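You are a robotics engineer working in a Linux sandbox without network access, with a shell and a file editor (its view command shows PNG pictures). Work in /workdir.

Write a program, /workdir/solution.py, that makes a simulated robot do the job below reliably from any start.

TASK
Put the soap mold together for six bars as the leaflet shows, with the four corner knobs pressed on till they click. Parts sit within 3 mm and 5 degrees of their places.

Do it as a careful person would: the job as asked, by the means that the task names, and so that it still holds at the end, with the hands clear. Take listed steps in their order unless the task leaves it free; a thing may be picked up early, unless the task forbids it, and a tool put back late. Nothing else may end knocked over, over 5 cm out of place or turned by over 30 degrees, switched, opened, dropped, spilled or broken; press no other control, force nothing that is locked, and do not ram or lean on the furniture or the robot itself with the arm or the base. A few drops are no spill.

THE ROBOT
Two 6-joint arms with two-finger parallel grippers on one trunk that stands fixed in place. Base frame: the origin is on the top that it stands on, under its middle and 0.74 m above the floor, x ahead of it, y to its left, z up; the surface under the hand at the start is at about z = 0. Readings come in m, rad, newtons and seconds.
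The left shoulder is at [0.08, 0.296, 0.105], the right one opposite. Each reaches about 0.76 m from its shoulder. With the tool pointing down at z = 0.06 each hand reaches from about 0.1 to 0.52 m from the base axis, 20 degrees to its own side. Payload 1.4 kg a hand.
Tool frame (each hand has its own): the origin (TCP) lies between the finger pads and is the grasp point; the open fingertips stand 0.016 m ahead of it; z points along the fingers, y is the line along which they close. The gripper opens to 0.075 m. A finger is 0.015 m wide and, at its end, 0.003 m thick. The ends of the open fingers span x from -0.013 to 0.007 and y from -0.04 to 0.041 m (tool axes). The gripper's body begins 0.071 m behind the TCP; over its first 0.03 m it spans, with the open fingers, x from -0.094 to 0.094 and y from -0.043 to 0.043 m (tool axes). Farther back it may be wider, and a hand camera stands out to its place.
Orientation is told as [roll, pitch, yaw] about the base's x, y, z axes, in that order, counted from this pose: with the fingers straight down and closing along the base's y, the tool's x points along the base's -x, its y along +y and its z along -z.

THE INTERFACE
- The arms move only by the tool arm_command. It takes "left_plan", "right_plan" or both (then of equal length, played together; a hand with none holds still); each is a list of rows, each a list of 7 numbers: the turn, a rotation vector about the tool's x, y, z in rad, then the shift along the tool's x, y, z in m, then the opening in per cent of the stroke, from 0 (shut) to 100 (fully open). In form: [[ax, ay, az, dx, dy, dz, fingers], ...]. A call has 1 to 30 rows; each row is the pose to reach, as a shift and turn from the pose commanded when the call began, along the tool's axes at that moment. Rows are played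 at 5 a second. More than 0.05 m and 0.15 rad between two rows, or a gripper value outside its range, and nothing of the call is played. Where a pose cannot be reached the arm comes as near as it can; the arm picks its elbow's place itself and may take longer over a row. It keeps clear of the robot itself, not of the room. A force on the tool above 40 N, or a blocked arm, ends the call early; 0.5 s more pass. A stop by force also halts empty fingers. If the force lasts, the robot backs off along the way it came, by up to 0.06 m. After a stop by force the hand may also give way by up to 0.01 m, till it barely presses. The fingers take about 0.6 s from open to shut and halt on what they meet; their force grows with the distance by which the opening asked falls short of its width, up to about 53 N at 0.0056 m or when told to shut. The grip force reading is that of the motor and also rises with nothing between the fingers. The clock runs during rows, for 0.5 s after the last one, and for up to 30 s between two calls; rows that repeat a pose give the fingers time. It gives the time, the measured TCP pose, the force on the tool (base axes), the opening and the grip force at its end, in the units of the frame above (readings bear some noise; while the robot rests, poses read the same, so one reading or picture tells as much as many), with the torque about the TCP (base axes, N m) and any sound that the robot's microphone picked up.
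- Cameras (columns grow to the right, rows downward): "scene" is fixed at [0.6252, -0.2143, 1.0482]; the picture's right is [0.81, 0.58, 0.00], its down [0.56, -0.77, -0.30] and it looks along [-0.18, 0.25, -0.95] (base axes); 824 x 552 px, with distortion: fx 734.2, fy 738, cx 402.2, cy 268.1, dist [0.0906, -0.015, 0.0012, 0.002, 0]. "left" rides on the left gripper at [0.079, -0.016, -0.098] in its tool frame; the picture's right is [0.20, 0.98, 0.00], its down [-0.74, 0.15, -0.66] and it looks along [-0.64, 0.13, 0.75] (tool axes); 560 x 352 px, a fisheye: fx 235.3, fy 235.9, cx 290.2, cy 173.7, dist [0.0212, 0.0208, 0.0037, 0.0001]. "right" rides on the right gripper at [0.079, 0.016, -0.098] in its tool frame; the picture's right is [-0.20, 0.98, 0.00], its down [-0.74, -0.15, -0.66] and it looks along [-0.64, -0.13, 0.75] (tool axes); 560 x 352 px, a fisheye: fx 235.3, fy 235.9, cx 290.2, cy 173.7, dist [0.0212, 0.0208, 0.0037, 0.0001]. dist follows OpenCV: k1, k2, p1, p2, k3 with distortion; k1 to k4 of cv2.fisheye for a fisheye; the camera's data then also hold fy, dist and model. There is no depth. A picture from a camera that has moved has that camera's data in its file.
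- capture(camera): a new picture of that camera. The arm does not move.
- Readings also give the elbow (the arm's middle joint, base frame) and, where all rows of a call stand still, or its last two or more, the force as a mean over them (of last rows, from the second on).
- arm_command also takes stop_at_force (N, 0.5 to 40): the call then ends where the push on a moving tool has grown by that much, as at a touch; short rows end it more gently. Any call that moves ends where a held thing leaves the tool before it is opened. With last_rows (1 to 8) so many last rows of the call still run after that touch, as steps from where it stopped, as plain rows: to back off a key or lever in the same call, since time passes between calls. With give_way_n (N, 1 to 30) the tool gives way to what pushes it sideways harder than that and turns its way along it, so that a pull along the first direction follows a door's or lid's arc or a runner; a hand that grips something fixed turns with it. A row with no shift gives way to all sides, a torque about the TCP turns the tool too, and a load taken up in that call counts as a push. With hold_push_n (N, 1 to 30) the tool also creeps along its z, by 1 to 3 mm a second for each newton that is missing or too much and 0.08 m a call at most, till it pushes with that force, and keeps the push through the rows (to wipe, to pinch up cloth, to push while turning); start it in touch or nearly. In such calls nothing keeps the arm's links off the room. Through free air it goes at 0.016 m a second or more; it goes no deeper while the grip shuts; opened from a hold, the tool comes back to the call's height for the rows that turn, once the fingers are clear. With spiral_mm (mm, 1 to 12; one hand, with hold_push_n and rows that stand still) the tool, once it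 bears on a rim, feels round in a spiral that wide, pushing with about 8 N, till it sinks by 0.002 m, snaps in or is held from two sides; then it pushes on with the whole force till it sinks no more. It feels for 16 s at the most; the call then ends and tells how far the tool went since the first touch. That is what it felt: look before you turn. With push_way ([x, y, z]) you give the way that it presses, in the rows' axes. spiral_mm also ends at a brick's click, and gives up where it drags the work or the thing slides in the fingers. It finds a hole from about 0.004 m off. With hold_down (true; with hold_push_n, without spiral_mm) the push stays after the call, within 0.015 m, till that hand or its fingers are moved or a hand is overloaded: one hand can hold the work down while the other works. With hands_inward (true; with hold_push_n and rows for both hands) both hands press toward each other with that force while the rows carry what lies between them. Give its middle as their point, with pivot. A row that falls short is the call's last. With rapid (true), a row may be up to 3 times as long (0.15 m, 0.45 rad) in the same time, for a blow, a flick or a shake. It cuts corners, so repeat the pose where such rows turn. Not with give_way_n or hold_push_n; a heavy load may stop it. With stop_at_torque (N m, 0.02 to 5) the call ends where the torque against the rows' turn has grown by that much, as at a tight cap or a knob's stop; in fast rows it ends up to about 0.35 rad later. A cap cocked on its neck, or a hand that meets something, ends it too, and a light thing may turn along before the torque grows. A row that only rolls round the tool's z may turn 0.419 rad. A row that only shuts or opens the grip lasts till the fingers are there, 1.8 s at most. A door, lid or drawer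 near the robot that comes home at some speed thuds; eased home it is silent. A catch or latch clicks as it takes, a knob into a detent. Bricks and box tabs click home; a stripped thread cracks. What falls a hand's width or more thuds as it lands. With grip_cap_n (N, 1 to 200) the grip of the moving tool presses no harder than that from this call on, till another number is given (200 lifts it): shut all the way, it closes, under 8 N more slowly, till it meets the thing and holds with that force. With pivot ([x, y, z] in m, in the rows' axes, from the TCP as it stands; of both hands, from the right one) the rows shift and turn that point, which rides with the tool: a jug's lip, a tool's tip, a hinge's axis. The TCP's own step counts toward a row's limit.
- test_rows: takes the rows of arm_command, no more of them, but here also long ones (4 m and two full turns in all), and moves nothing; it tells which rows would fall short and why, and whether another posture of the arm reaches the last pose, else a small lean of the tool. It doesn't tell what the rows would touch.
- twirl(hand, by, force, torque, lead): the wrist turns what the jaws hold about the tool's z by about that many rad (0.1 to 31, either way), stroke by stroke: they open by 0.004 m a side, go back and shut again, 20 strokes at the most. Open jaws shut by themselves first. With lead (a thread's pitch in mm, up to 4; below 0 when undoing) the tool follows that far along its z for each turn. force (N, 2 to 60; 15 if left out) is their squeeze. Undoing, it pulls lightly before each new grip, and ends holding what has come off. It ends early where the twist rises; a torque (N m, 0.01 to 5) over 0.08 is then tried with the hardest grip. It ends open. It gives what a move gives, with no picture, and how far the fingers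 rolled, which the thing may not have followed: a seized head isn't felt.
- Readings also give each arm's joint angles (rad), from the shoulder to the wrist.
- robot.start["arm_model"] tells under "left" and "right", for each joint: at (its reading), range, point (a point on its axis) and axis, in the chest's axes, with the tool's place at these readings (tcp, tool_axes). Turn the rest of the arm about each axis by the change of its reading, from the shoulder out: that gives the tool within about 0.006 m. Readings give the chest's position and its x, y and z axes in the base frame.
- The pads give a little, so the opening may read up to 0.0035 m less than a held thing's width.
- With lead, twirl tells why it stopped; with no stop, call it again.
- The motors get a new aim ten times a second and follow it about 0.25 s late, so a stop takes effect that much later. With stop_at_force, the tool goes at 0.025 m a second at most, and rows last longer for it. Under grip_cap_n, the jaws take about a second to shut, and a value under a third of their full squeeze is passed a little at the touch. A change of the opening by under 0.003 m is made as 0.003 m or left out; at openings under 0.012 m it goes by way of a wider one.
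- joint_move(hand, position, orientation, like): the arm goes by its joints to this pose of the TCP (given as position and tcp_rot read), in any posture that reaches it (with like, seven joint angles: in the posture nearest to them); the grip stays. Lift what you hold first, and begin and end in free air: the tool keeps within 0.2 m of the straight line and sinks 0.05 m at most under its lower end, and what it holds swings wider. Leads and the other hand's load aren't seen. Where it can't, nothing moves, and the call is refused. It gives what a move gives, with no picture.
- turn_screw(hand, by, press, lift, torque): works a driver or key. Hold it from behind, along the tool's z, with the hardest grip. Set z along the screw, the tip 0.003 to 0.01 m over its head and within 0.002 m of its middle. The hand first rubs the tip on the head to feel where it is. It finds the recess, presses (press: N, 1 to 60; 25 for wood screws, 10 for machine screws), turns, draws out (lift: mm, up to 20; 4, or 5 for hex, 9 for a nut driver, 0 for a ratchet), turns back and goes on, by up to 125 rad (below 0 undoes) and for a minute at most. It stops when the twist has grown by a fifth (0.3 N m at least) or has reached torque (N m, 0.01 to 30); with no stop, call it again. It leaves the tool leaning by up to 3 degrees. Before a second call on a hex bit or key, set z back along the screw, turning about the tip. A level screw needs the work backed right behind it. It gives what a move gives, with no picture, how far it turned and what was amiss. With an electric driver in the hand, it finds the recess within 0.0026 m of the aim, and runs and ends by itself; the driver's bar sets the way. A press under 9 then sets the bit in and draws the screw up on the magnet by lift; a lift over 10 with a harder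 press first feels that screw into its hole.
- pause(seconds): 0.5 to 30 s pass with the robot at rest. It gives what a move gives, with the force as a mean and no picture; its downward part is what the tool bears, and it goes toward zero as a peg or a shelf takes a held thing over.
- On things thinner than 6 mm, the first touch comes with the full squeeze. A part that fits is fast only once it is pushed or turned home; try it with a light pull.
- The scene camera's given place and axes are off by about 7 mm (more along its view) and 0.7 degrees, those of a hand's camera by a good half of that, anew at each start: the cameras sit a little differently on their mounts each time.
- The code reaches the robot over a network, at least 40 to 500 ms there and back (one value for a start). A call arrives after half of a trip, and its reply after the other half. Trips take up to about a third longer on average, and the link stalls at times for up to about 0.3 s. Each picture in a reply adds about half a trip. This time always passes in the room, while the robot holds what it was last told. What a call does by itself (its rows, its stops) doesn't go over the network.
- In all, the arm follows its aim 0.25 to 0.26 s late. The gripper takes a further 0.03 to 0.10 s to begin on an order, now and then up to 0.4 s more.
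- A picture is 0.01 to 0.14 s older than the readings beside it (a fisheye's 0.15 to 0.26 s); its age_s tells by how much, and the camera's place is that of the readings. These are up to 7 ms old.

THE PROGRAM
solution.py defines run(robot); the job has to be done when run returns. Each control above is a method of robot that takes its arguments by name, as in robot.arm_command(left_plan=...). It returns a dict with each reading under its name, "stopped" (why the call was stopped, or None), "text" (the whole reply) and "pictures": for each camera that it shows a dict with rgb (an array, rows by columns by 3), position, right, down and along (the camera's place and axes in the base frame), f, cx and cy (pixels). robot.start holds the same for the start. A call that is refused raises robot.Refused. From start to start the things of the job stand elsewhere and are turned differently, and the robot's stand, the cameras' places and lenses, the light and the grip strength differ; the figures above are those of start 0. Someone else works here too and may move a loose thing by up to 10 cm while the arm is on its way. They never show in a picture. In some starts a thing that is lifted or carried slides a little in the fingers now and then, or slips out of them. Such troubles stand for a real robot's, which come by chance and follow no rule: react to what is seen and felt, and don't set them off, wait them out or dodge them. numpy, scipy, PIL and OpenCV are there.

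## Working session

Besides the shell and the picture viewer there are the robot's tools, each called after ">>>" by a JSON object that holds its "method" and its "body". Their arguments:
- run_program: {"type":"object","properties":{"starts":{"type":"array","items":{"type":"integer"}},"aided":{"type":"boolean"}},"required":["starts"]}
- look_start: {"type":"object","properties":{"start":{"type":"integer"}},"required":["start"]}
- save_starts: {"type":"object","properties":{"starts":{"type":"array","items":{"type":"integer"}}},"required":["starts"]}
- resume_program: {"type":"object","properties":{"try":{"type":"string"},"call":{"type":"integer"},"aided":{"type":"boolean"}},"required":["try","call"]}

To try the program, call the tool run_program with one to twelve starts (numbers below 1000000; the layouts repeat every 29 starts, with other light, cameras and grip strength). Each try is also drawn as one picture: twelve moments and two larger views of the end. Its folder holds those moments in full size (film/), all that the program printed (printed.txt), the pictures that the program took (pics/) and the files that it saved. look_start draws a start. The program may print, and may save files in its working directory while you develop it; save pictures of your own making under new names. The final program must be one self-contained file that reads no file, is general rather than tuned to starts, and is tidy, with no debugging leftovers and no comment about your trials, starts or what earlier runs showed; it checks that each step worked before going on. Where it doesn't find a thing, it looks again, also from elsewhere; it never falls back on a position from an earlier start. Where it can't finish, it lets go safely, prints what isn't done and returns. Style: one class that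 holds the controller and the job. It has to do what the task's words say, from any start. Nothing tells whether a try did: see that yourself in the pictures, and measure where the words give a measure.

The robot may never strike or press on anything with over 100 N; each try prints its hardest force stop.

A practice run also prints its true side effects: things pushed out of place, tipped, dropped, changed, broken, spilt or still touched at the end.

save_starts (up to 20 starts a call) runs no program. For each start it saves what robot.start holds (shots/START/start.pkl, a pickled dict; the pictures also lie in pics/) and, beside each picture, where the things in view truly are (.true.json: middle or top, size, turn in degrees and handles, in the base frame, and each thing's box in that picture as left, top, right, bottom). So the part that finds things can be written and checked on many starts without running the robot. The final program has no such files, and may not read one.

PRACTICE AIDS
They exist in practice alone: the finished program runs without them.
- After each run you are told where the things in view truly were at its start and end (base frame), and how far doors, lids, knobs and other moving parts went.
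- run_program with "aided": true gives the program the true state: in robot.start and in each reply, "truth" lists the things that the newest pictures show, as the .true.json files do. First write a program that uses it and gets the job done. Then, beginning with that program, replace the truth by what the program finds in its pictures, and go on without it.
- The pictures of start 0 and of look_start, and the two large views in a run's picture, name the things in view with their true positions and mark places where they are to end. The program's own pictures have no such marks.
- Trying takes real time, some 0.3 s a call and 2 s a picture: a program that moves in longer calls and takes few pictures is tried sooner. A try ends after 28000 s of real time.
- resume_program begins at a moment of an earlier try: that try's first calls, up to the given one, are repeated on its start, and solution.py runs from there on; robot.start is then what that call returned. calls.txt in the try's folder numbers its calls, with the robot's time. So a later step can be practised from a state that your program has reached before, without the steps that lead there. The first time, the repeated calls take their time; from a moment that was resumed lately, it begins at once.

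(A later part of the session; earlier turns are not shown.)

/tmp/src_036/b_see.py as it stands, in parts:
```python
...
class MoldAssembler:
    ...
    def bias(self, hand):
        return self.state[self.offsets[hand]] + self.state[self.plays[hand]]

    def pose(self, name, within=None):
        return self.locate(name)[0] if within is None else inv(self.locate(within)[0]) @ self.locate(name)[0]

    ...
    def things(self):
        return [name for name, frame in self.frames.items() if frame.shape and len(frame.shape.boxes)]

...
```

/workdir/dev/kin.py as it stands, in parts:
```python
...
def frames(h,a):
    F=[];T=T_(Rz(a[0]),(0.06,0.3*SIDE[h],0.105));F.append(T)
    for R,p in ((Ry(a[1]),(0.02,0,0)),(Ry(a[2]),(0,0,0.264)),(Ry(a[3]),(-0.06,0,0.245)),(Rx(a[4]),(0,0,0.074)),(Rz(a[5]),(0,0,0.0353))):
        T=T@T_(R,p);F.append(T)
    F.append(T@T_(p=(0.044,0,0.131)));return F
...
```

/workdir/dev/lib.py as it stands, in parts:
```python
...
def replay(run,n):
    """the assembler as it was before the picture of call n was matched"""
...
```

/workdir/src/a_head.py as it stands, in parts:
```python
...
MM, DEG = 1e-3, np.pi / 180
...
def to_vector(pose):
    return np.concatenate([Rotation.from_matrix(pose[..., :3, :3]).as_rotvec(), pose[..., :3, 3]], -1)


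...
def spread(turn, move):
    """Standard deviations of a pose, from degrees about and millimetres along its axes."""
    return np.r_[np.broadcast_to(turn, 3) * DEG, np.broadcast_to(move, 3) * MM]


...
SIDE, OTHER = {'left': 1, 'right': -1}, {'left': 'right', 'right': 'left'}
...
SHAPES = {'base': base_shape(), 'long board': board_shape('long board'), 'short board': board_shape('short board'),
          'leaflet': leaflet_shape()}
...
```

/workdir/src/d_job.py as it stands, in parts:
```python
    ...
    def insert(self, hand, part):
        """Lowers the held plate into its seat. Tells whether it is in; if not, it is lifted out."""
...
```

```bash
cd /workdir; sed -n 1,400p src/d_job.py
```

```text
    # ------------------------------------------------------------ planning

    def waiting(self, kind):
        """The parts of a kind that are not in the mold yet."""
        return [name for name in self.things() if name.startswith(kind) and self.frames[name].parent != 'base']

    def free_seats(self, kind):
        taken = [self.frames[name].rest[:3, 3] for name in self.on('base') if name.startswith(kind)]
        return [seat for seat in SEATS[kind] if all(norm(seat[:3, 3] - place) > 0.01 for place in taken)]

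    def ranked(self, options):
        """Options, which begin with their merit, from the best on. After setbacks chance has a growing say."""
        whims = 0.03 * self.setbacks * self.random.random(len(options))
        return [options[index] for index in np.argsort(-whims - [option[0] for option in options])]

    def hover_ease(self, hand, tools, height=HOVER):
        return np.minimum(self.ease(hand, tools), self.ease(hand, shift(z=height) @ tools))

    def plate_ease(self, hand, kind, poses):
        """How easily a hand holds a plate at, and hovering over, some poses: by pose, end and tilt."""
        return self.hover_ease(hand, poses[..., None, None, :, :] @ plate_grips(kind)) - 0.1 * abs(TILTS - 35 * DEG)

    def facing(self):
        """The long board's frame turned so that its x points to the nearer shoulder, and that side's hand."""
        board = self.pose('long board')
        hand = min(SIDE, key=lambda hand: norm(root_of(hand) - board[:3, 3]))
        return max(board @ HALF_TURNS, key=lambda pose: pose[:3, X] @ (root_of(hand) - pose[:3, 3])), hand

    def pull_needed(self):
        """The least shift and turn of the long board after which a hand takes its plates easily, and that hand."""
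        def fetching(moves, steepest):
            eases = np.array([self.plate_ease(hand, part[:-2], moves @ self.pose(part)) for part in parts])
            return eases[..., TILTS < steepest].max((-1, -2)).min(0)

        (board, hand), parts = self.facing(), self.on('long board')
        if not parts or fetching(EYE, 51 * DEG) > (COMFORT if self.board_home is None else 0.06):
            return EYE, hand
        length, heading, turn = (mesh(range(30, 220, 15), range(-24, 25, 8), range(-15, 16, 3)) * [MM, DEG, DEG]).T
        moves = board @ planar(length * np.cos(heading), length * np.sin(heading), turn) @ inv(board)
        room = self.room_at(carry(moves @ board, rim_of('long board')), ['long board', *parts, *self.family('base')])
        merit = np.minimum(fetching(moves, 46 * DEG), 0.25) + 8 * np.minimum(room.min(1), 0.018)
        return moves[(merit - 0.5 * length - 0.25 * abs(heading - turn / 4) - 0.04 * abs(turn)).argmax()], hand

    def workability(self, bases, pull):
        """How easily the hardest of the remaining steps is done, for some poses of the base."""
        eases = []
        for kind in PLATES:
            parts = [(pull if self.frames[name].parent == 'long board' else EYE) @ self.pose(name)
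                     for name in self.waiting(kind) if self.frames[name].parent in STANDS]
            fetch = {hand: self.plate_ease(hand, kind, np.array(parts)).max(1).min(0) if parts else 1 for hand in SIDE}
            eases += [np.max([np.minimum(self.plate_ease(hand, kind, bases @ seat), fetch[hand]) for hand in SIDE],
                             (0, 2, 3)) for seat in self.free_seats(kind)]
        for seat in self.free_seats('knob'):
            tops = (bases @ seat)[:, :3, 3] + [0, 0, 0.03]
            tools = {hand: pinching(tops, heading_to(hand, tops), 25 * DEG) for hand in SIDE}
            eases.append(np.max([self.ease(hand, tools[hand]) for hand in SIDE], 0))
        return np.min(eases, 0)

    def base_room(self, bases):
        """How far the base is from other things and from the table's sides."""
        rim = carry(bases, rim_of('base'))
        return np.minimum(self.room_at(rim, ['base'] + self.on('base')), 0.355 - abs(rim[..., Y])).min(-1)

    def fetch_room(self, bases, pull):
        """How far the base is from where the long board is to go, and from the hand that takes its plates there."""
        rim = carry(inv(pull @ self.facing()[0]) @ bases, rim_of('base'))
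        return distance_to(FETCH_ZONE, rim).min(-1) + (not self.on('long board'))

    def base_is_handy(self, pull):
        """Whether the base can stay where it is. The demands fall with each tow, and once the work has begun."""
        base = self.pose('base')[None]
        demand = 0.06 if self.on('base') else max(COMFORT - 0.03 * (self.tows + 1), 0.06)
        room = -0.01 if pull is EYE else 0.005
        return self.workability(base, pull)[0] > demand and self.fetch_room(base, pull)[0] > room

    def handles(self):
        """Where the base can be towed by: a point on it, the tool's headings there and the width to grip."""
        walls = [self.frames[name].rest for name in self.on('base') if 'wall' in name]
        if walls:
            return [(wall[:3, 3] + [0, 0, 0.042], yaw_of(wall @ HALF_TURNS), 6 * MM) for wall in walls]
        return [((post - 2 * MM * np.sign(post)) * [1, 1, 0] + [0, 0, 0.057], HEADINGS[::6], 24 * MM) for post in POSTS]

    def plan_tow(self, pull):
        """The tow, if any, that brings the base nearest to a good place: hand, grip, width, way and likely end."""
        base = self.pose('base')
        places = mesh(np.arange(0.24, 0.6, 0.02), np.arange(-0.26, 0.3, 0.02), np.arange(0, 180, 10) * DEG)
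        places = places[piecewise(lambda some: self.fetch_room(planar(*some.T), pull), places) > 0.025]
        places = places[piecewise(lambda some: self.base_room(planar(*some.T)), places) > 0.025]
        merit = piecewise(lambda some: self.workability(planar(*some.T), pull), places)
        places = places[merit >= min(merit.max() - 0.03, COMFORT + 0.03)]
        moves = mesh(np.arange(-0.3, 0.31, 0.025), np.arange(-0.3, 0.31, 0.025), (-1, 0, 1))
        moves = moves[(norm(moves[:, :2], axis=1) > 0.02) & (norm(moves[:, :2], axis=1) < 0.31)]

        def miss(ends):
            off = np.hypot(norm(ends[:, None, :2, 3] - places[:, :2], axis=2),
                           0.25 * wrap(yaw_of(ends)[:, None] - places[:, 2], np.pi))
            return np.sort(off, 1)[:, :6].mean(1)

        def crowding(point, moves):
            return sum(np.maximum(0.015 - self.base_room(towed(base, point, moves + [0, 0, veer])), 0).max(1)
                       for veer in (-0.7, 0.2, 1.1))

        options = []
        for handle in self.handles():
            ways = towed(base, handle[0], moves)
            costs = piecewise(miss, ways[:, -1]) + 0.05 * norm(moves[:, :2], axis=1) + 0.01 * abs(moves[:, 2])
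            some = np.argsort(costs)[:400]
            costs = costs[some] + 2 * piecewise(lambda few: crowding(handle[0], few), moves[some], 100)
            options += [(-cost, handle, way, twist) for cost, way, twist in zip(costs, ways[some], moves[some, 2])]
        for _, handle, way, twist in sorted(options, key=lambda option: -option[0]):
            about = shift(*handle[0])
            leads = way @ about @ spin(Z, twist * np.minimum(np.arange(1, len(way) + 1) * 10, 22) * DEG) @ inv(about)
            hand, grip = self.tow_grip(handle, leads)
            if hand:
                return hand, grip, handle[2], leads, way[-1]

    def tow_grip(self, handle, way):
        """A free hand and a grip on a handle with which it can follow the base along a way."""
        base, (point, headings, width) = self.pose('base'), handle
        grips = shift(*point) @ pointing(*mesh(headings, np.arange(0, 51, 5) * DEG).T)
        poses = np.r_[(shift(z=0.05) @ base)[None], base[None], way[1::3], shift(z=0.03) @ way[-1:]]
        options = [(min(ease, 0.3) - 0.2 * grip[Z, X] ** 2, hand, grip) for hand in SIDE if not self.on(hand)
                   for ease, grip in zip(self.ease(hand, poses[:, None] @ grips).min(0), grips) if ease > 0.1]
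        for _, hand, grip in self.ranked(options):
            joints = joints_for(hand, poses @ grip)
            if (self.clearance(hand, joints[:2], width + SPARE).min() > 0.006
                    and self.clearance(hand, joints, width, self.family('base')).min() > 0.015):
                return hand, grip
        return None, None

    def plan_plate(self, kind):
        """The hand, the plate of a kind and the grip with which one gets into the mold most easily."""
        options, grips = [], plate_grips(kind)
        for hand, part, seat in product(SIDE, self.waiting(kind), self.free_seats(kind)):
            fetch = self.plate_ease(hand, kind, self.pose(part))
            place = self.plate_ease(hand, kind, self.pose('base') @ seat)
            for end, way, tilt in product(range(2), range(2), range(len(TILTS))):
                ease = min(fetch[end, tilt], place[way, tilt])
                if ease > 0:
                    options.append((min(ease, 0.3) - 0.15 * abs(TILTS[tilt] - 35 * DEG), hand, part, grips[end, tilt],
                                    self.pose('base') @ seat @ grips[way, tilt]))
        for _, hand, part, grip, last in self.ranked(options):
            tools = shift(z=[[0], [HOVER]]) @ np.array([self.pose(part) @ grip, last])
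            if self.clearance(hand, joints_for(hand, tools), 0.02, [part]).min() > 2 * MM:
                return hand, part, grip
        raise RuntimeError(f'no hand reaches both a {kind} and its place')

    def choose_seat(self, hand, part):
        """Puts the frame 'seat' where the held part goes most easily into the mold. Tells whether there is a place."""
        options, knob = [], part in KNOBS
        for seat, turn in product(self.free_seats(part[:-2]), spin(Z, HEADINGS) if knob else HALF_TURNS):
            tool = self.pose('base') @ seat @ turn @ inv(self.pose(part, hand))
            joints, ease = joints_for(hand, tool), self.hover_ease(hand, tool, 0.04 if knob else HOVER)
            room = self.clearance(hand, joints, max(self.gap(hand), 0.02), [part]) if ease > 0.01 else -1
            if room > 0:
                room = min(room, self.leeway(hand, self.bearing(hand, part, tool, 30), KNOB_GAP) / 3) if knob else room
                options.append((ease + 20 * min(room, 0.004) - 0.1 * knob * abs(joints[5]), seat @ turn))
        if options:
            self.add('seat', 'base', self.ranked(options)[0][1], spread(0, 0))
        return bool(options)

    def seating(self, hand, kind, grips):
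        """For some grips on a plate, how easily a hand brings it to a free seat."""
        seats = np.concatenate([self.pose('base') @ seat @ HALF_TURNS for seat in self.free_seats(kind)])
        return self.hover_ease(hand, seats[:, None] @ grips).max(0)

    def plan_pick(self, part):
        """The hand and the grip with which a plate that lies about is best picked up."""
        kind, options = part[:-2], []
        grips = loose_grips(kind)
        tools = self.pose(part) @ grips
        ways = np.array([backed(tools, 7 * MM), backed(tools, 0.055), shift(z=0.06) @ tools])
        for hand, edges in product(SIDE, (False, True)):
            ease = self.ease(hand, ways).min(0)
            some = np.flatnonzero((ease > 0.03) & (by_edges(grips) == edges) & (tools[:, Z, Z] < 0.2))
            joints = joints_for(hand, ways[:2, some])
            room = self.clearance(hand, joints, EDGE_GAP if edges else FACE_GAP, [part]).min(0, initial=1)
            ready = well_held(kind, grips[some]) & (self.seating(hand, kind, grips[some]) > 0.05)
            passed = self.seating(OTHER[hand], kind, plate_grips(kind).reshape(-1, 4, 4)).max() > 0.05
            merits = (np.minimum(ease[some], 0.2) + 20 * np.minimum(room, 0.005) + np.where(ready, 0.3, 0.15 * passed)
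                      - 0.1 * edges * abs(grips[some, X, Z]))
            options += [(merits[k], hand, grips[some[k]], ready[k]) for k in np.flatnonzero(room > -MM)]
        if not options:
            raise RuntimeError(f'no hand gets at the {part}')
        options = self.ranked(options)[:25]
        return next(((hand, grip) for _, hand, grip, ready in options if ready or self.plan_handover(hand, part, grip)),
                    options[0][1:3])

    def plan_handover(self, giver, part, held):
        """Where one hand, with a given grip, holds a plate out, and the usual grip for the other hand; or None."""
        taker, grips = OTHER[giver], plate_grips(part[:-2]).reshape(-1, 4, 4)
        poses = shift(*self.random.uniform((0.2, -0.15, 0.17), (0.45, 0.15, 0.33), (12000, 3)).T)
        poses[:, :3, :3] = Rotation.from_quat(self.random.standard_normal((len(poses), 4))).as_matrix()
        gives = poses @ held @ shift(z=[[0], [-0.05]])
        ease = self.ease(giver, gives).min(0)
        poses, gives, ease = poses[ease > 0.15], gives[:, ease > 0.15], ease[ease > 0.15]
        takes = poses[:, None] @ shift(z=[[[0]], [[0.055]]]) @ grips
        ease = np.minimum(self.ease(taker, takes).min(0), ease[:, None])
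        merits = np.minimum(ease, 0.4) + 2 * self.seating(taker, part[:-2], grips).clip(0, 0.15)
        merits += 3 * norm(grips[:, :3, 3] - held[:3, 3], axis=1).clip(0, 0.07)
        for _, pose, grip in self.ranked([(merits[index], *index) for index in zip(*np.nonzero(ease > 0.15))])[:200]:
            giving, taking = joints_for(giver, gives[:, pose]), joints_for(taker, takes[:, pose, grip])
            if (self.clearance(giver, giving, OPEN, [part], taking[0]).min() > 2 * MM
                    and min(self.clearance(taker, taking, gap, [part], giving[0]).min() for gap in (0, 0.034)) > 2 * MM
                    and self.room_at(carry(poses[pose], PLATES[part[:-2]].inside), [part]).min() > 0.06):
                return gives[0, pose], grips[grip]

    # ------------------------------------------------------------ making room to work

    def reach_for(self, hand, name, grip, gap, height):
        """Opens the fingers and brings them down to a grip on a thing, looking from above and from close by."""
        def over(distance):
            if host or name == 'base':
                return self.pose(name) @ shift(z=distance) @ grip
            return backed(self.pose(name) @ grip, distance)

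        host, self.opening[hand] = self.frames[name].parent, 100 * gap / OPEN
        self.travel(hand, over(height), alone=host not in SIDE)
        self.look(hand, name, wide=True)
        self.steer(hand, over(0.55 * height))
        self.look(hand, name)
        self.steer(hand, over(0.006))
        for _ in range(3):
            miss = self.steer(hand, over(0))
            if miss < 1.5 * MM:
                break
        log('     reach miss', ((self.pose(hand) - self.pose(name) @ grip)[:3, 3] / MM).round(1))
        if miss > (4 if name in KNOBS else 6) * MM:
            self.barred[hand] += [self.aim(hand, over(0))] * (hand in self.adrift)
            raise RuntimeError(f'the {hand} hand does not get at the {name}')

    def close_on(self, hand, name, width):
        self.widths[hand] = width
        self.set_gap(hand, 0)
        if not self.holds(hand):
            raise RuntimeError(f'the {hand} hand has not got hold of the {name}')

    def holds(self, hand):
        return max(self.widths[hand] - 3.5 * MM, 1.5 * MM) < self.gap(hand) < self.widths[hand] + 3 * MM

    def tow_base(self, hand, grip, width, way, end):
        """Tows the base along a way, towards a place where the remaining steps are within easy reach."""
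        self.reach_for(hand, 'base', grip, width + SPARE, 0.05)
        self.close_on(hand, 'base', width)
        tools = shift(z=0.004) @ way @ grip
        move = (tools[-1] - tools[0])[:3, 3]
        log('   tow plan', end[:2, 3], round(yaw_of(end) / DEG), 'from', self.pose('base')[:2, 3], round(yaw_of(self.pose('base')) / DEG))
        self.tows += 1
        self.follow(hand, self.aim(hand, np.r_[tools, shift(*move / norm(move) * 0.028) @ tools[-1:]]), 0.012, 3)
        self.relax(hand)
        self.set_gap(hand, width + SPARE)
        self.add('base', None, end, spread(FLAT + (8,), (15, 15, 0.2)))
        self.rise(hand, 0.05)

    def pull_board(self, hand, pull):
        """Draws the long board within reach by the near end of one of its plates."""
        options = []
        for part, turn, tilt in product(self.on('long board'), HALF_TURNS, np.arange(30, 61, 3) * DEG):
            grip = turn @ shift(0.014 - self.frames[part].shape.half, 0, 0.042) @ pointing(0, tilt)
            tools = shift(z=[0, 0.035]) @ self.pose(part) @ grip
            ease = min(*self.ease(hand, tools) + [0, 0.03], 0.15)
            room = min(*self.clearance(hand, joints_for(hand, tools), 0.04, [part]), 0.006)
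            options.append((ease + 20 * room - 0.2 * tilt, part, grip))
        _, part, grip = self.ranked(options)[0]
        self.board_home = self.pose('long board') if self.board_home is None else self.board_home
        self.take(hand, part, grip, 0.04, 0.035)
        try:
            self.drag(hand, part, pull @ self.pose('long board'))
            self.glide(hand, self.pose('long board') @ self.in_clips(part) @ inv(self.pose(part, hand)))
            self.relax(hand)
            self.set_gap(hand, 0.03)
        finally:
            self.add(part, 'long board', self.in_clips(part), 2 * IN_CLIPS)
            self.add('long board', None, level(self.pose('long board')), spread(FLAT + (2,), (4, 4, 0.2)))
        self.rise(hand, 0.05)

    def in_clips(self, part):
        """The upright pose of a plate on its board, as far along its clips as it is now."""
        board, stand = clips_of(part)
        return stand @ shift((inv(stand) @ self.pose(part, board))[X, 3])

    def drag(self, hand, part, goal):
        """Leans the held plate till it jams in its clips and draws the board to a goal with it, a stretch a look."""
        lean, lead = LEAN, np.zeros(3)
        log('   pull', goal[:2, 3], round(yaw_of(goal) / DEG), 'from', self.pose('long board')[:2, 3], round(yaw_of(self.pose('long board')) / DEG))
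        for stretch in range(10):
            board, stand, start = level(self.pose('long board')), self.in_clips(part), self.pose(part)[:3, 3]
            left = norm(((goal - board) @ stand)[:2, 3])
            if left < 0.008 or abs(stand[X, 3]) > 0.035:
                return
            turn = np.clip(2 * wrap(yaw_of(goal) - yaw_of(board)), -8 * DEG, 8 * DEG)
            step = ((goal - board) @ stand)[:3, 3] * min(1, 0.035 / left)
            leant = shift(*lead) @ board @ stand @ spin(Z, turn) @ spin(X, lean * np.sign(stand[Y, 3]))
            tools = shift(*np.outer([1] if stretch else [0, 1], step).T) @ leant @ inv(self.pose(part, hand))
            self.follow(hand, self.aim(hand, tools) + windup(hand, self.joints[hand], start, [0, 0, -3.5]), 0.008, 2)
            moved = (self.pose(part)[:3, 3] - start) * [1, 1, 0]
            self.add('long board', None, level(self.pose(part)) @ inv(level(stand)), spread((0.7, 0.3, 2), (8, 3, 0.5)))
            self.look(hand, 'long board')
            lead = np.clip(lead + 0.6 * (step - moved), -0.025, 0.025)
            now = self.pose(part, 'long board')
            log('     drag', round(lean / DEG, 1), (moved / MM).round(0), (lead / MM).round(0), (to_vector(inv(stand) @ now) / spread(1, 1)).round(1), 'x', round(now[X, 3] / MM), (to_vector(self.pose('long board')) / spread(1, 1)).round(1), self.reading[hand + '_force'])
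            if now[Z, 3] > BOARD_TOP + 5 * MM:
                lean -= 1.5 * DEG
            elif abs(now[X, 3] - stand[X, 3]) > 6 * MM:
                lean += 2 * DEG

    def straying(self, board):
        """How far a pose of the long board is from its own place, a turn by 30 degrees counting like 5 cm."""
        home = board if self.board_home is None else self.board_home
        return np.hypot(norm((board - home)[:2, 3]), 0.1 * wrap(yaw_of(board) - yaw_of(home), np.pi))

    def plan_push(self):
        """The hand and the tool's way that push the long board back, and where it will end; or None if none helps."""
        board, options = self.pose('long board'), []
        if self.straying(board) < 0.035:
            return None
        move = (self.board_home - board)[:3, 3]
        front = max(HALF_TURNS, key=lambda turn: (board @ turn)[:3, X] @ move)
        for short in (0, 0.008, 0.016, 0.024):
            ways = [pushed(board @ front, norm(move) - short, turn) for turn in np.arange(-30, 31, 2) * DEG]
            way = min(ways, key=lambda way: self.straying(way[-1]))
            turn, gain = wrap(yaw_of(way[-1]) - yaw_of(way[0])), self.straying(board) - self.straying(way[-1])
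            tips = way @ shift(-0.115, np.clip(-0.085 * turn, -0.022, 0.022), 4 * MM)
            tips = np.r_[tips[:1] @ shift(-0.018), tips[1:] @ spin(Z, 0.15 * turn), tips[-1:] @ shift(0.004)]
            for hand, first, last in product(SIDE, PRESS_TILTS, TILTS[:6]):
                tilts = last + (first - last) * np.linspace(1, 0, len(tips)) ** 2
                tools = tips @ pointing(0, tilts) @ shift(-4 * MM, 0, -16 * MM)
                ease = min(self.ease(hand, tools).min(), self.ease(hand, shift(z=0.04) @ tools[0]), 0.15)
                if ease > 0.02 and gain > 0.01:
                    room = self.clearance(hand, joints_for(hand, shift(z=0.003) @ tools), OPEN, ['long board']).min()
                    merit = ease + 20 * min(room, 0.002) - 0.1 * (first + last) + 4 * gain
                    options += [(merit, hand, tools, way[-1] @ front)] * int(room > -2 * MM)
        return self.ranked(options)[0][1:] if options else None

    def push_board(self, hand, tools, end):
        """Pushes the long board along a way with the tips of the open fingers."""
        board = self.pose('long board')
        log('   push', hand, np.arccos(-tools[[0, -1], 2, 2]) / DEG, self.ease(hand, tools).min(), 'to', end[:2, 3], round(yaw_of(end) / DEG), 'home', self.board_home[:2, 3], round(yaw_of(self.board_home) / DEG))
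        self.opening[hand] = 100
        self.travel(hand, shift(z=0.04) @ tools[0])
        self.look(hand, 'long board')
        tools = self.pose('long board') @ inv(board) @ tools
        self.steer(hand, shift(z=0.01) @ tools[0])
        self.steer(hand, tools[0])
        self.follow(hand, self.aim(hand, tools[1:]) + self.trim[hand], 0.012)
        self.glide(hand, backed(self.pose(hand), 0.025))
        self.add('long board', None, end, spread(FLAT + (4,), (15, 10, 0.2)))
        self.rise(hand, 0.05)

    # ------------------------------------------------------------ taking and placing

    def take(self, hand, part, grip, gap, height=0.055):
        """Grips a part; from then on it rides with the hand, squared up between the pads."""
        self.reach_for(hand, part, grip, gap, height)
        error = to_vector(self.pose(part, hand) @ grip)
        self.close_on(hand, part, WIDTH if by_edges(grip) else self.frames[part].shape.thickness)
        square = spin(Z, wrap(np.arctan2(-grip[X, Y], grip[Y, Y]), np.pi)) if part in KNOBS else EYE
        self.add(part, hand, from_vector(error * [0, 1, 0, 1, 0, 1]) @ inv(grip) @ square, GRIPPED)

    def holding_at(self, hand, part, height, offset=EYE):
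        """The tool poses that hold a part that high over its seat, and off it by some more."""
        return self.pose('seat') @ shift(z=height) @ offset @ inv(self.pose(part, hand))

    def offset(self, part):
        """How a part is turned and shifted against its seat."""
        return to_vector(self.pose(part, 'seat'))

    def height(self, part):
        return self.offset(part)[5]

    def bearing(self, hand, part, tool, forces):
        """The joint commands with which a tool, at a true pose, presses the held part down with some forces."""
        joints, point = self.aim(hand, tool), (tool @ self.pose(part, hand))[:3, 3]
        return joints + np.multiply.outer(forces, windup(hand, joints, point, [0, 0, -1]))

    def line_up(self, hand, part, height):
        """Brings a held part down to a height over its seat in steps, each making up for what the last one missed."""
        for above in np.array([11, 7, 3.5, 0]) * MM:
            self.steer(hand, self.holding_at(hand, part, height + above))
            if above == 7 * MM:
                self.look(hand, 'base')
        log('   aligned', (self.offset(part) / spread(1, 1)).round(1))

    def sway(self, hand, part, size):
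        """Rubs a held part about over its seat under a light, straight push."""
        rows = np.arange(1, 31)[:, None]
        waves = np.sin(2 * np.pi * rows / [11, 9, 13, 15, 6.5, 4] + self.random.uniform(0, 6, 6))
        waves *= spread((0.3, 0.4, 0.4), (2, 2, 0.7)) * size * np.sqrt(abs(np.sin(np.pi * rows / len(rows))))
        joints = self.aim(hand, self.holding_at(hand, part, self.height(part), from_vector(waves)))
        self.follow(hand, joints + windup(hand, self.joints[hand], self.pose(part)[:3, 3], [0, 0, -2.5]))
        self.look(hand, 'base')

    def lower(self, hand, part, low):
        """Lets a held part down towards its seat, swaying it ever wider where it hangs. Tells whether it got low."""
        stuck = 0
        while stuck < 4 and self.height(part) > low + 0.7 * MM * stuck:
            height = self.height(part)
            if stuck:
                self.sway(hand, part, stuck + 0.3)
```

```bash
cd /workdir; sed -n 400,770p src/d_job.py; cat src/e_tail.py; cat dev/lib.py
```

```text
                self.sway(hand, part, stuck + 0.3)
            else:
                self.glide(hand, self.holding_at(hand, part, max(height - 0.01, low - 0.004)), 0.003)
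            log('   down', stuck, (self.offset(part) / spread(1, 1)).round(1))
            stuck = 0 if height - self.height(part) > 2.5 * MM else stuck + 1
        return stuck < 4

    def let_go(self, hand, part, gap):
        """Leaves the held part in its seat in the mold and checks it."""
        self.set_gap(hand, gap)
        self.unchecked = hand, part, self.pose(hand, part), gap
        self.add(part, 'base', self.frames['seat'].rest, spread((1, 1, 0.5), (0.6, 0.6, 3)))
        self.rise(hand, 0.05)
        self.check()

    def check(self):
        """Looks whether the part that was put in last is home. A plate that stands high is taken out again."""
        hand, part, grip, gap = self.unchecked
        if norm(self.pose(hand, part)[:3, 3]) > 0.15:
            self.travel(hand, shift(z=0.05) @ self.pose(part) @ grip)
        self.look(hand, part)
        self.unchecked = None
        log('   end', part, (self.offset(part) / spread(1, 1)).round(1))
        off = self.offset(part)
        if part not in KNOBS and off[5] + abs(off[Y]) * self.frames[part].shape.half > 3.5 * MM:
            self.take(hand, part, grip, gap)
            self.rise(hand, HOVER, 0.005)

    def deliver(self, hand, part):
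        """Puts the held part where it belongs or, if it is badly held for that, sees to it that it is taken anew."""
        has_seat = self.choose_seat(hand, part)
        if self.setbacks > 3 and self.setbacks % 3 == 1:
            self.set_aside(hand, part)
        elif part in KNOBS:
            upright = has_seat and -0.05 < -self.holding_at(hand, part, 0)[Z, X] < 0.7
            self.put_on(hand, part) if upright else self.lay_down(hand, part)
        elif has_seat and self.insert(hand, part):
            self.let_go(hand, part, 0.02)
        else:
            self.hand_over(hand, part)

    def set_aside(self, hand, part):
        """Sets a held part down on a free spot of the table."""
        boxes, held = self.frames[part].shape.boxes, self.pose(part, hand)
        fingertips = mesh([-0.008, 0.008], [0], [0.017])
        corners = np.r_[carry(held, mesh(*zip(boxes[:, 0].min(0), boxes[:, 1].max(0)))), fingertips]
        downs = pointing(0, np.arange(-35, 60, 3) * DEG)
        heights = carry(downs, corners)[..., Z]
        down = (heights[:, :-2].mean(1) - heights.min(1)).argmin()
        spots = mesh(np.arange(0.2, 0.56, 0.03), np.arange(-0.24, 0.25, 0.03), HEADINGS)
        tools = planar(*spots.T, MM - heights[down].min()) @ downs[down]
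        tools, gap = tools[self.hover_ease(hand, tools, 0.05) > 0.15], min(self.gap(hand) + 0.018, OPEN)
        rooms = piecewise(lambda some: self.room_at(carry(some, corners), [part]).min(1), tools)
        for _, tool in self.ranked(list(zip(rooms, tools)))[:300]:
            if self.clearance(hand, joints_for(hand, shift(z=0.01) @ tool), gap) > 0.006:
                self.travel(hand, shift(z=0.05) @ tool)
                self.glide(hand, tool)
                self.set_gap(hand, gap)
                self.lose(part)
                return self.rise(hand, 0.07)
        raise RuntimeError(f'there is no place to set the {part} down')

    # ------------------------------------------------------------ the plates

    def fit_plate(self, hand, part, grip, gap):
        board = self.frames[part].parent
        self.take(hand, part, grip, gap)
        self.relax(hand)
        if board:
            self.doubt(board, spread(FLAT + (1,), (2, 2, 0)))
        self.rise(hand, 0.025, 0.005)
        self.rise(hand, HOVER - 0.02)
        self.check_grip(self.snap(hand), part)
        self.deliver(hand, part)

    def insert(self, hand, part):
        """Lowers the held plate into its seat. Tells whether it is in; if not, it is lifted out."""
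        if not well_held(part[:-2], self.pose(hand, part)):
            return False
        height, overs = 0.054, self.holding_at(hand, part, HOVER + np.array([0, 0.01, 0.02]))
        self.travel(hand, overs[np.count_nonzero(self.ease(hand, overs[1:]) > 0.06)])
        self.look(hand, 'base')
        for _ in range(3):
            if not well_held(part[:-2], self.pose(hand, part)):
                break
            self.line_up(hand, part, height)
            if self.lower(hand, part, 1.5 * MM) or self.height(part) < 8 * MM:
                self.relax(hand)
                return True
            height = self.height(part) + 8 * MM
        self.glide(hand, self.holding_at(hand, part, max(self.height(part), HOVER)), 0.005)
        return False

    def hand_over(self, giver, part):
        """Passes the held plate to the other hand, which takes it with a usual grip."""
        plan, taker = self.plan_handover(giver, part, self.pose(giver, part)), OTHER[giver]
        if not plan:
            return self.set_aside(giver, part)
        log('   handover', (plan[0] @ self.pose(part, giver))[:3].round(2).tolist(), joints_for(giver, plan[0]))
        self.travel(giver, plan[0])
        self.check_grip(self.snap(giver), part)
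        self.take(taker, part, plan[1], 0.034)
        self.set_gap(giver, min(self.gap(giver) + 0.022, OPEN))
        self.glide(giver, self.pose(giver) @ shift(z=-0.05))
        self.check_grip(self.snap(taker), part)
        self.park(giver)

    # ------------------------------------------------------------ the knobs

    def lead_way(self, hand, tools, gap):
        """The leeway of the commands that bring a tool down to some poses, as they have to lead it."""
        return self.leeway(hand, self.aim(hand, shift(z=-0.01) @ tools), gap)

    def knob_grips(self, hand, name, headings, tilts, lifts=(0,)):
        """Clear and easy tool poses that pinch a loose knob's rim: their merit, tilts against its axis and poses."""
        pose = self.pose(name)
        axis = pose[:3, Z] * np.sign(pose[Z, Z] + 1e-9)
        lean = np.arccos(min(axis[Z], 1))
        own = shift(*pose[:3, 3]) @ spin(Z, np.arctan2(axis[Y], axis[X])) @ spin(Y, lean)
        headings, tilts, lifts = mesh(headings, tilts, lifts).T
        tools = shift(z=lifts) @ own @ pinching(np.zeros(3), headings, tilts, (3 + 4 * np.sin(lean) ** 2) * MM)
        ways = np.array([backed(tools, distance) for distance in (0, 0.025, 0.05)])
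        ease = self.ease(hand, ways).min(0)
        some = np.flatnonzero((ease > 0.05) & (tools[:, Z, Z] < -0.65) & (abs(tools[:, Z, Y]) < 0.6))
        joints = joints_for(hand, ways[:, some])
        room, tight = (self.clearance(hand, joints, gap, [name]).min(0, initial=1) for gap in (KNOB_GAP, TIGHT_GAP))
        room, leeway = np.maximum(room, tight - MM), self.lead_way(hand, tools[some], TIGHT_GAP)
        merit = (np.minimum(ease[some], 0.3) + 25 * np.minimum(room - 0.004, 0) + 25 * np.minimum(leeway - 0.012, 0)
                 - 8 * lifts[some] - 0.15 * abs(tools[some, Z, Y]))
        return merit[tight > -MM], tilts[some[tight > -MM]], tools[some[tight > -MM]]

    def pressing(self, hand):
        """For each tilt, how well a hand presses a knob onto the free post where that is easiest."""
        places = np.array([(self.pose('base') @ seat)[:3, 3] for seat in self.free_seats('knob')])
        ease = self.hover_ease(hand, pinching(places, heading_to(hand, places), PRESS_TILTS[:, None]), 0.04)
        return np.minimum(ease.max(1), 0.25) - 0.3 * abs(PRESS_TILTS - 15 * DEG)

    def plan_knob(self, name):
        """The best way to take a knob that lies flat straight to a post: merit, hand and the tool's pose."""
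        options = []
        for hand in SIDE if self.pose(name)[Z, Z] > 0.98 else ():
            merits = self.pressing(hand)
            for ease, tilt, tool in zip(*self.knob_grips(hand, name, HEADINGS, PRESS_TILTS)):
                merit = min(ease, merits[abs(PRESS_TILTS - tilt).argmin()]) - 0.01 * abs(joints_for(hand, tool)[5])
                options += [(merit, hand, tool)] * int(merit > 0.03)
        return self.ranked(options)[0] if options else (0, None, None)

    def laying_spots(self, name):
        """Free places on the boards from where a knob is easy to bring to a post."""
        grid = mesh(np.arange(-0.08, 0.081, 0.02), np.arange(-0.09, 0.091, 0.03), [0.024])
        spots = np.concatenate([carry(self.pose(board), grid) for board in STANDS])
        spots = spots[self.room_at(spots + [0, 0, 0.026], [name]) > 0.0395]
        fetch = np.max([np.minimum(self.ease(hand, pinching(spots, heading_to(hand, spots), PRESS_TILTS[:, None])),
                                   self.pressing(hand)[:, None]).max(0) for hand in SIDE], 0)
        return spots[fetch > fetch.max() - 0.03]

    def layings(self, hand, held, spots):
        """Tool poses that set a knob, held in some pose, down on one of the spots as flat as may be, with merits."""
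        downs = pointing(*mesh(HEADINGS, KNOB_TILTS).T)
        knobs = downs @ held
        lean = np.arccos(np.clip(knobs[:, Z, Z], -1, 1))
        lift = BOARD_TOP + knob_height(lean) + MM - knobs[:, Z, 3]
        some = np.flatnonzero(lean < lean.min() + 25 * DEG)
        spot = spots[self.random.integers(len(spots), size=len(some))]
        tools = shift(spot[:, X], spot[:, Y], lift[some]) @ downs[some]
        ease = self.hover_ease(hand, tools, 0.04)
        merits = np.minimum(ease, 0.2) - 0.3 * np.maximum(lean[some] - 10 * DEG, 0)
        return list(zip(merits[ease > 0.03], tools[ease > 0.03]))

    def can_lay(self, hand, name, tool):
        return self.clearance(hand, joints_for(hand, shift(z=3 * MM) @ tool), KNOB_GAP, [name]) > 0

    def plan_relay(self, name):
        """The hand and the tool's pose with which a knob is best taken to be laid flat where it is easy to fetch."""
        spots, headings = self.laying_spots(name), np.r_[HEADINGS, HEADINGS + 7.5 * DEG]
        options = [(merit + min(ease - 0.2, 0), hand, tool, end) for hand in SIDE
                   for ease, _, tool in zip(*self.knob_grips(hand, name, headings, ANY_TILTS, (0, 3 * MM, 6 * MM)))
                   for merit, end in self.layings(hand, inv(tool) @ self.pose(name), spots)]
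        for _, hand, tool, end in self.ranked(options):
            if self.can_lay(hand, name, end):
                return hand, tool
        raise RuntimeError(f'no hand gets at the {name}')

    def inspect(self, name):
        """Looks at a spotted knob from close by, with the hand that is likely to take it. Tells whether it is one."""
        (_, hand, tool), place = self.plan_knob(name), self.pose(name)[:3, 3]
        views = self.views_of(place, 0.065, KNOB_GAP)
        self.tried.append(place[:2])
        for _, hand, tool in self.ranked(views + ([(0.3, hand, backed(tool, 0.05))] if hand else []))[:1]:
            picture = self.view(hand, tool, KNOB_GAP)
            return self.make_out(picture, name, place, self.spotted_from) or any(
                self.make_out(picture, name, spot, self.pose(picture.camera)[:3, 3])
                for spot in self.dark_spots(picture)[:2] if norm(spot - place) < 0.08)
        self.frames[name].shape = None
        return False

    def sightings(self):
        """The knobs that were spotted; then those that a new survey shows, then those that the hands' cameras show."""
        yield self.waiting('knob')
        self.survey()
        yield self.waiting('knob')
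        for picture in self.lookouts():
            self.spot_knobs(picture)
            yield self.waiting('knob')

    def next_knob(self):
        """The handiest loose knob, seen from close by."""
        for names in self.sightings():
            for name in sorted(names, key=lambda name: self.tries_at(self.pose(name)[:3, 3]) - self.plan_knob(name)[0]):
                if self.inspect(name):
                    return name
        raise RuntimeError('no loose knob can be found')

    def fit_knob(self):
        """Takes the handiest knob: straight to a post if it can be, else to a better place."""
        name = self.next_knob()
        _, hand, tool = self.plan_knob(name)
        log('   knob plan', name, round(_, 2), hand, self.pose(name)[:3, 3], self.pose(name)[:3, 2])
        if hand:
            self.take_knob(hand, name, tool)
            return self.deliver(hand, name)
        for _ in range(2):
            hand, tool = self.plan_relay(name)
            self.travel(hand, backed(tool, 0.05))
            if not self.tell_faces(self.look(hand, name, wide=True), name):
                self.take_knob(hand, name, tool)
                return self.lay_down(hand, name)
        raise RuntimeError(f'it is not clear which way round the {name} lies')

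    def take_knob(self, hand, name, tool):
        wide, tight = (min(self.clearance(hand, joints_for(hand, tool), gap, [name]), self.lead_way(hand, tool, gap))
                       for gap in (KNOB_GAP, TIGHT_GAP))
        gap = TIGHT_GAP if min(tight, 0.007) > wide + MM else KNOB_GAP
        self.take(hand, name, inv(self.pose(name)) @ tool, gap, 0.05)
        self.tried.pop()
        tool = self.pose(hand)
        self.follow(hand, self.aim(hand, np.array([shift(z=0.008) @ tool, backed(tool, 0.045)])), 0.008)

    def lay_down(self, hand, name):
        """Sets the held knob down, as flat as may be, where it is easy to fetch."""
        spots = self.laying_spots(name)
        options = [option for _ in range(5) for option in self.layings(hand, self.pose(name, hand), spots)]
        end = next((tool for _, tool in self.ranked(options) if self.can_lay(hand, name, tool)), None)
        if end is None:
            raise RuntimeError(f'there is no place to lay the {name} down')
        self.travel(hand, shift(z=0.04) @ end)
        self.steer(hand, shift(z=0.01) @ end)
        self.glide(hand, end)
        self.set_gap(hand, KNOB_GAP)
        self.add(name, None, self.pose(name), spread(5, 3))
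        self.rise(hand, 0.04)

    def put_on(self, hand, name):
        """Sets the held knob on its pin and presses it home."""
        self.travel(hand, self.holding_at(hand, name, 0.035))
        self.look(hand, 'base')
        self.heard = ''
        for _ in range(3):
            self.line_up(hand, name, 0.0135)
            if self.lower(hand, name, 5 * MM) and self.press(hand, name):
                return self.let_go(hand, name, KNOB_GAP)
        self.rise(hand, 0.04)
        self.lay_down(hand, name)
        raise RuntimeError(f'the {name} does not go onto its pin')

    def clicked(self):
        return 'snap' in self.heard or 'click' in self.heard

    def press(self, hand, name):
        """Presses a held knob down its pin ever harder. Tells whether it has clicked."""
        tool, force = self.holding_at(hand, name, 0), 0
        while force < 36 and not self.clicked():
            self.follow(hand, self.bearing(hand, name, tool, force + np.linspace(0, 4, 4)[1:]))
            force += 4
        log('   pressed', force, self.clicked(), (self.offset(name) / spread(1, 1)).round(1), self.reading[hand + '_force'])
        self.follow(hand, self.bearing(hand, name, tool, np.linspace(force, 0, 8)[1:]))
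        return self.clicked()

    # ------------------------------------------------------------ the job

    def left_to_do(self):
        return [kind for kind in SEATS for _ in self.free_seats(kind)]

    def advance(self):
        """Does the step that the state of the job calls for. Tells whether there was one."""
        kinds, (pull, puller) = self.left_to_do(), self.pull_needed()
        loads = [(hand, part) for hand in SIDE for part in self.on(hand)]
        loose = [part for part in self.on(None) if kinds and part[:-2] == kinds[0] != 'knob']
        if self.unchecked:
            self.check()
        elif loose and not loads:
            hand, grip = self.plan_pick(loose[0])
            log('   pick', hand, grip[:3].round(3).tolist())
            self.fit_plate(hand, loose[0], grip, EDGE_GAP if by_edges(grip) else FACE_GAP)
        elif kinds and not self.base_is_handy(pull) and (tow := self.plan_tow(pull)):
            self.tow_base(*tow)
        elif loads:
            self.deliver(*loads[0])
        elif pull is not EYE:
            self.pull_board(puller, pull)
        elif kinds and kinds[0] in PLATES:
            self.fit_plate(*self.plan_plate(kinds[0]), 0.034)
        elif push := self.plan_push():
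            self.push_board(*push)
        elif kinds:
            self.fit_knob()
        else:
            return False
        return True

    def withdraw(self, hand):
        """After a mishap: keeps a part that is still held, lets go of anything else and lifts the hand."""
        for part in self.on(hand):
            if not self.holds(hand):
                self.lose(part)
        if not self.on(hand) and self.opening[hand] == 0:
            self.relax(hand)
            self.set_gap(hand, min(self.gap(hand) + 0.014, OPEN))
        for _ in range(3):
            if self.pose(hand)[Z, 3] > 0.13:
                return
            self.relax(hand)
            slants = mesh(*[(-0.6, -0.3, 0, 0.3, 0.6)] * 2, [1])
            ways = shift(*np.multiply.outer(slants.T, (0.015, 0.03, 0.05))) @ self.pose(hand)
            rooms = np.minimum(self.clearance(hand, joints_for(hand, ways)), 0.1 * self.ease(hand, ways)).clip(-1, 0.01)
            merits = 10 * (rooms.sum(1) - 0.01 * norm(slants[:, :2], axis=1))
            for _, end in self.ranked(list(zip(merits, ways[:, -1]))):
                if self.permitted(hand, end):
                    self.glide(hand, end)
                    break

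    def give_up(self, reason):
        """Empties and parks the hands, and tells what is not done."""
        undone = [f'a {kind} is not in place' for kind in self.left_to_do()]
        if self.board_home is not None and self.straying(self.pose('long board')) > 0.05:
            undone.append('the long board is not back in its place')
        for hand in SIDE:
            try:
                self.withdraw(hand)
                for part in self.on(hand):
                    self.set_aside(hand, part)
                self.park(hand)
            except Exception as error:
                undone.append(str(error))
        print(f"Gave up, as {reason or 'nothing brings the job on'}. Not done: {', '.join(undone)}.")

    def run(self):
        least, steps, mishap = np.inf, 0, None
        while self.setbacks < 8 and steps < 16:
            try:
                if 'right fingers' not in self.frames:
                    self.prepare()
                for hand in SIDE if mishap else ():
                    self.withdraw(hand)
                mishap = None
                self.survey()
                if not self.advance():
                    return print('The mold is put together.')
            except Exception as error:
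                mishap = error
                self.setbacks += 1
                log('!! mishap', error)
                self.mishap_hook()
            steps += 1
            if len(self.left_to_do()) < least:
                least, steps, self.setbacks = len(self.left_to_do()), 0, 0
                self.barred, self.tried = {hand: [] for hand in SIDE}, []
        self.give_up(mishap)


def run(robot):
    MoldAssembler(robot).run()
import sys,os,glob,pickle,json,time,cv2,numpy as np
sys.path.insert(0,'/workdir/dev')
np.set_printoptions(precision=3,suppress=True,linewidth=170)
src=''.join(open(f).read() for f in sorted(glob.glob('/workdir/src/[a-e]_*.py')))
open('/tmp/sol.py','w').write(src)
exec(compile(src,'/tmp/sol.py','exec'))
from mont import mont
class Fake:
    Refused=KeyError
    def __init__(s,n): s.start=pickle.load(open(f'/workdir/shots/{n}/start.pkl','rb'));s.true=json.load(open(f'/workdir/shots/{n}/pics/000_scene.true.json'))['things']
    def capture(s,camera): return {'pictures':s.start['pictures']}
def overlay(m,pic,names,s=2):
    im=cv2.resize(np.uint8(pic.rgb[:,:,::-1]),None,fx=s,fy=s,interpolation=cv2.INTER_CUBIC)
    for k,n in enumerate(names):
        p,st=m.outline(pic,n)
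        if len(p):
            for u in m.imaged(pic,n,p,st).pixels: cv2.circle(im,(int((u[0]+.5)*s),int((u[1]+.5)*s)),1 if s>1.5 else 0,[(0,0,255),(255,0,0),(0,255,255),(255,0,255)][k%4],-1)
    return im
def replay(run,n):
    """the assembler as it was before the picture of call n was matched"""
    d=glob.glob(f'/workdir/runs/{run:03d}_*' if isinstance(run,int) else f'/workdir/runs/{run}')[0]
    m=MoldAssembler.__new__(MoldAssembler);m.__dict__.update(pickle.load(open(f'{d}/state_{n:03d}.pkl','rb')))
    for k,f in m.frames.items():
        s=f.shape; f.shape=None if s is None else {'P':PLATES,'S':SHAPES,'K':{0:KNOB}}[s[0]][s[1]]
    for h in SIDE:
        if h+' fingers' in m.frames: m.frames[h+' fingers'].shape=finger_shape(h)
    cam,lens,names=pickle.load(open(f'{d}/pic_{n:03d}.pkl','rb'))
    return m,develop(cam,lens),names
def relcov(m,a,b,pt):
    (A,ta),(B,tb)=m.locate(a),m.locate(b);t=ta-tb;p=carry(A,np.array([pt]))[0]
    J=B[:3,:3].T@(t[3:]+np.cross(t[:3].T,p).T);return np.sqrt(np.diag(J@m.cov@J.T))
def log(*a): print(*a)
```

View /workdir/runs/037_start455/m022_left.jpg

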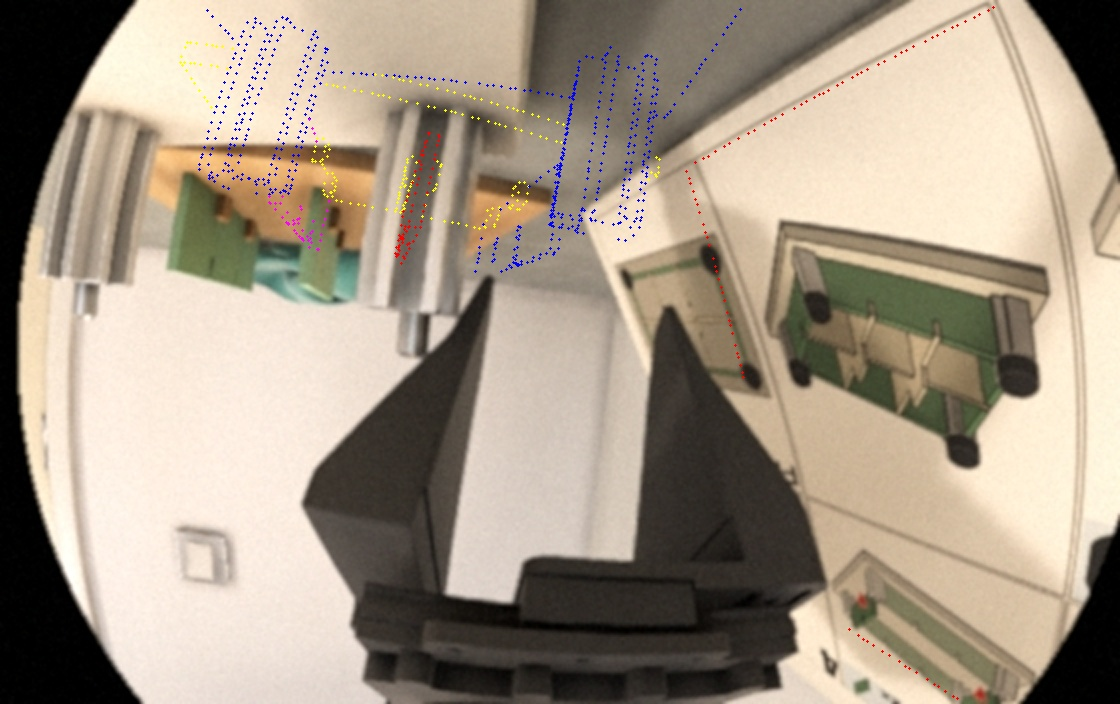

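```bash
cd /workdir; cat runs/037_start455/truth.txt | head -30; cd dev; export OMP_NUM_THREADS=1 OPENBLAS_NUM_THREADS=1; cat > /tmp/q1.py <<'EOF'
import sys; sys.path.insert(0,'/workdir/dev')
from lib import *
run='037_start455'
ims=[]
for n in (7,8,10,12,14,17,20,29,34):
    m,pic,names=replay(run,n)
    print(n,pic.camera,names)
    for h in SIDE: print('   ',h,(m.bias(h)/DEG).round(1),(m.state[m.frames[h+' camera'].slot]/spread(1,1)).round(1))
    print('    scene',(m.state[m.frames['scene'].slot]/spread(1,1)).round(1))
    for t in SHAPES:
        if t in m.things(): print('    ',t,(to_vector(m.pose(t))/spread(1,1)).round(1))
EOF
python3 /tmp/q1.py; python3 - <<'EOF'
import cv2,numpy as np
d='/workdir/runs/037_start455/'
ims=[cv2.resize(cv2.imread(d+f'o{n:03d}.jpg'),(900,566)) for n in (10,12,17,29)]
cv2.imwrite('/tmp/v.jpg',np.vstack([np.hstack(ims[:2]),np.hstack(ims[2:])]))
EOF
```

```text
7 scene ['leaflet']
    left [0. 0. 0. 0. 0. 0.] [ 0.   0.3  0.4 -0.2 -2.8  0.7]
    right [0. 0. 0. 0. 0. 0.] [ 0.4  0.1  0.4 -0.6 -5.2 -9.8]
    scene [0. 0. 0. 0. 0. 0.]
     leaflet [  0.   0.   0. 495. 370.   0.]
8 scene ['base']
    left [0. 0. 0. 0. 0. 0.] [ 0.   0.3  0.4 -0.2 -2.8  0.7]
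    right [0. 0. 0. 0. 0. 0.] [ 0.4  0.1  0.4 -0.6 -5.2 -9.8]
    scene [ -0.2  -0.6   0.2   0.1  -3.  -43.8]
     base [  0.   0.  10. 505. 115.   0.]
     leaflet [  3.7  -0.1  -0.1 490.8 360.3  -2.8]
10 left camera ['base', 'leaflet']
    left [0. 0. 0. 0. 0. 0.] [ 0.   0.3  0.4 -0.2 -2.8  0.7]
    right [0. 0. 0. 0. 0. 0.] [ 0.4  0.1  0.4 -0.6 -5.2 -9.8]
    scene [ -0.1  -0.7   0.2  -0.8  -1.  -37.4]
     base [  0.    0.   10.3 507.7 114.5   0. ]
     leaflet [  3.8  -0.2  -0.1 488.3 362.   -8.4]
12 left camera ['base', 'long board', 'long wall 1', 'long divider 2', 'leaflet']
    left [-4.5 -4.1 -1.6  2.4 -2.2 -1.8] [-0.   0.4  0.4 -0.4 -2.8  0.7]
    right [0. 0. 0. 0. 0. 0.] [ 0.4  0.1  0.4 -0.6 -5.2 -9.8]
    scene [ -0.2  -0.4   0.6   4.4  -1.4 -38.6]
     base [  0.    0.    9.9 517.7 112.6  -0. ]
     long board [ -0.    0.   -8.3 788.  105.8   0. ]
     leaflet [  3.7  -0.3  -0.7 500.5 360.   -8.6]
14 scene ['short board', 'short wall 0', 'short wall 1', 'cross divider 2', 'cross divider 3']
    left [-4.6 -4.2 -1.6  2.5 -2.2 -1.9] [-0.   0.4  0.4 -0.4 -2.8  0.7]
    right [0. 0. 0. 0. 0. 0.] [ 0.4  0.1  0.4 -0.6 -5.2 -9.8]
    scene [ -0.2  -0.4   0.6   4.5  -0.9 -38.5]
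     base [  0.    0.    9.9 517.7 112.7  -0. ]
     long board [ -0.    0.   -8.2 788.6 106.1   0. ]
     short board [  0.   0. -10. 185. 115.   0.]
     leaflet [  3.7  -0.4  -0.8 500.7 360.2  -8.5]
17 right camera ['base', 'long board', 'long wall 0', 'long wall 1', 'leaflet']
    left [-4.6 -4.2 -1.6  2.5 -2.2 -1.9] [-0.   0.4  0.4 -0.4 -2.8  0.7]
    right [0. 0. 0. 0. 0. 0.] [ 0.4  0.1  0.4 -0.6 -5.2 -9.8]
    scene [ -0.2  -0.4   0.6   4.5  -0.9 -38.5]
     base [  0.    0.    9.9 517.7 112.7  -0. ]
     long board [ -0.    0.   -8.2 788.6 106.1   0. ]
     leaflet [  3.7  -0.4  -0.8 500.7 360.2  -8.5]
20 left camera ['base', 'long board', 'long wall 0', 'long wall 1', 'long divider 2']
    left [-4.5 -3.6 -1.8  2.1 -2.3 -2.1] [-0.   0.4  0.4 -0.4 -2.8  0.7]
    right [ 1.8 -0.2 -0.9  0.  -0.4  2.5] [ 0.4  0.1  0.4 -0.4 -5.2 -9.8]
    scene [ -0.1  -0.6   0.4   8.2   2.2 -40.7]
     base [  0.   -0.   10.2 519.1 112.1  -0.1]
     long board [ -0.    0.   -7.7 790.8 106.9   0.1]
     short board [ -0.    0.   -7.6 202.8  95.3   0. ]
     leaflet [  3.9  -0.2  -0.4 500.8 359.2  -6. ]
29 left camera ['base', 'long board', 'long wall 1', 'long divider 2', 'short board', 'short wall 0', 'short wall 1', 'cross divider 2', 'cross divider 3', 'leaflet']
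    left [-4.5 -3.6 -1.8  2.2 -2.3 -2.1] [-0.   0.4  0.4 -0.4 -2.8  0.7]
    right [ 1.8 -0.2 -1.   0.1 -0.3  2.4] [ 0.4  0.1  0.4 -0.4 -5.2 -9.8]
    scene [ -0.1  -0.6   0.4   8.    2.4 -39.6]
     base [  0.    0.   10.  519.1 112.1   0. ]
     long board [ -0.    0.   -7.7 790.7 107.    0.1]
     short board [ -0.    0.   -7.5 202.8  95.1   0. ]
     leaflet [  3.9  -0.3  -0.4 500.9 359.3  -6.9]
34 left camera ['base', 'long board', 'long wall 0', 'long wall 1', 'long divider 2']
    left [-5.5 -2.9 -0.2 -0.1 -3.4 -3.1] [-0.   0.4  0.4 -0.5 -2.8  0.7]
    right [ 1.4 -1.1 -0.3  0.4 -0.4  1.9] [ 0.4  0.1  0.4 -0.5 -5.2 -9.8]
    scene [ -0.4  -0.7   0.1   9.3  -1.1 -42.3]
     base [  0.   -0.   10.3 518.6 108.9  -0.2]
     long board [  0.   -0.   -7.7 790.7 106.5   0. ]
     short board [  0.    0.   -9.  202.4 107.3   0.1]
     leaflet [  3.5  -0.2  -0.  498.9 354.5  -6.4]
```

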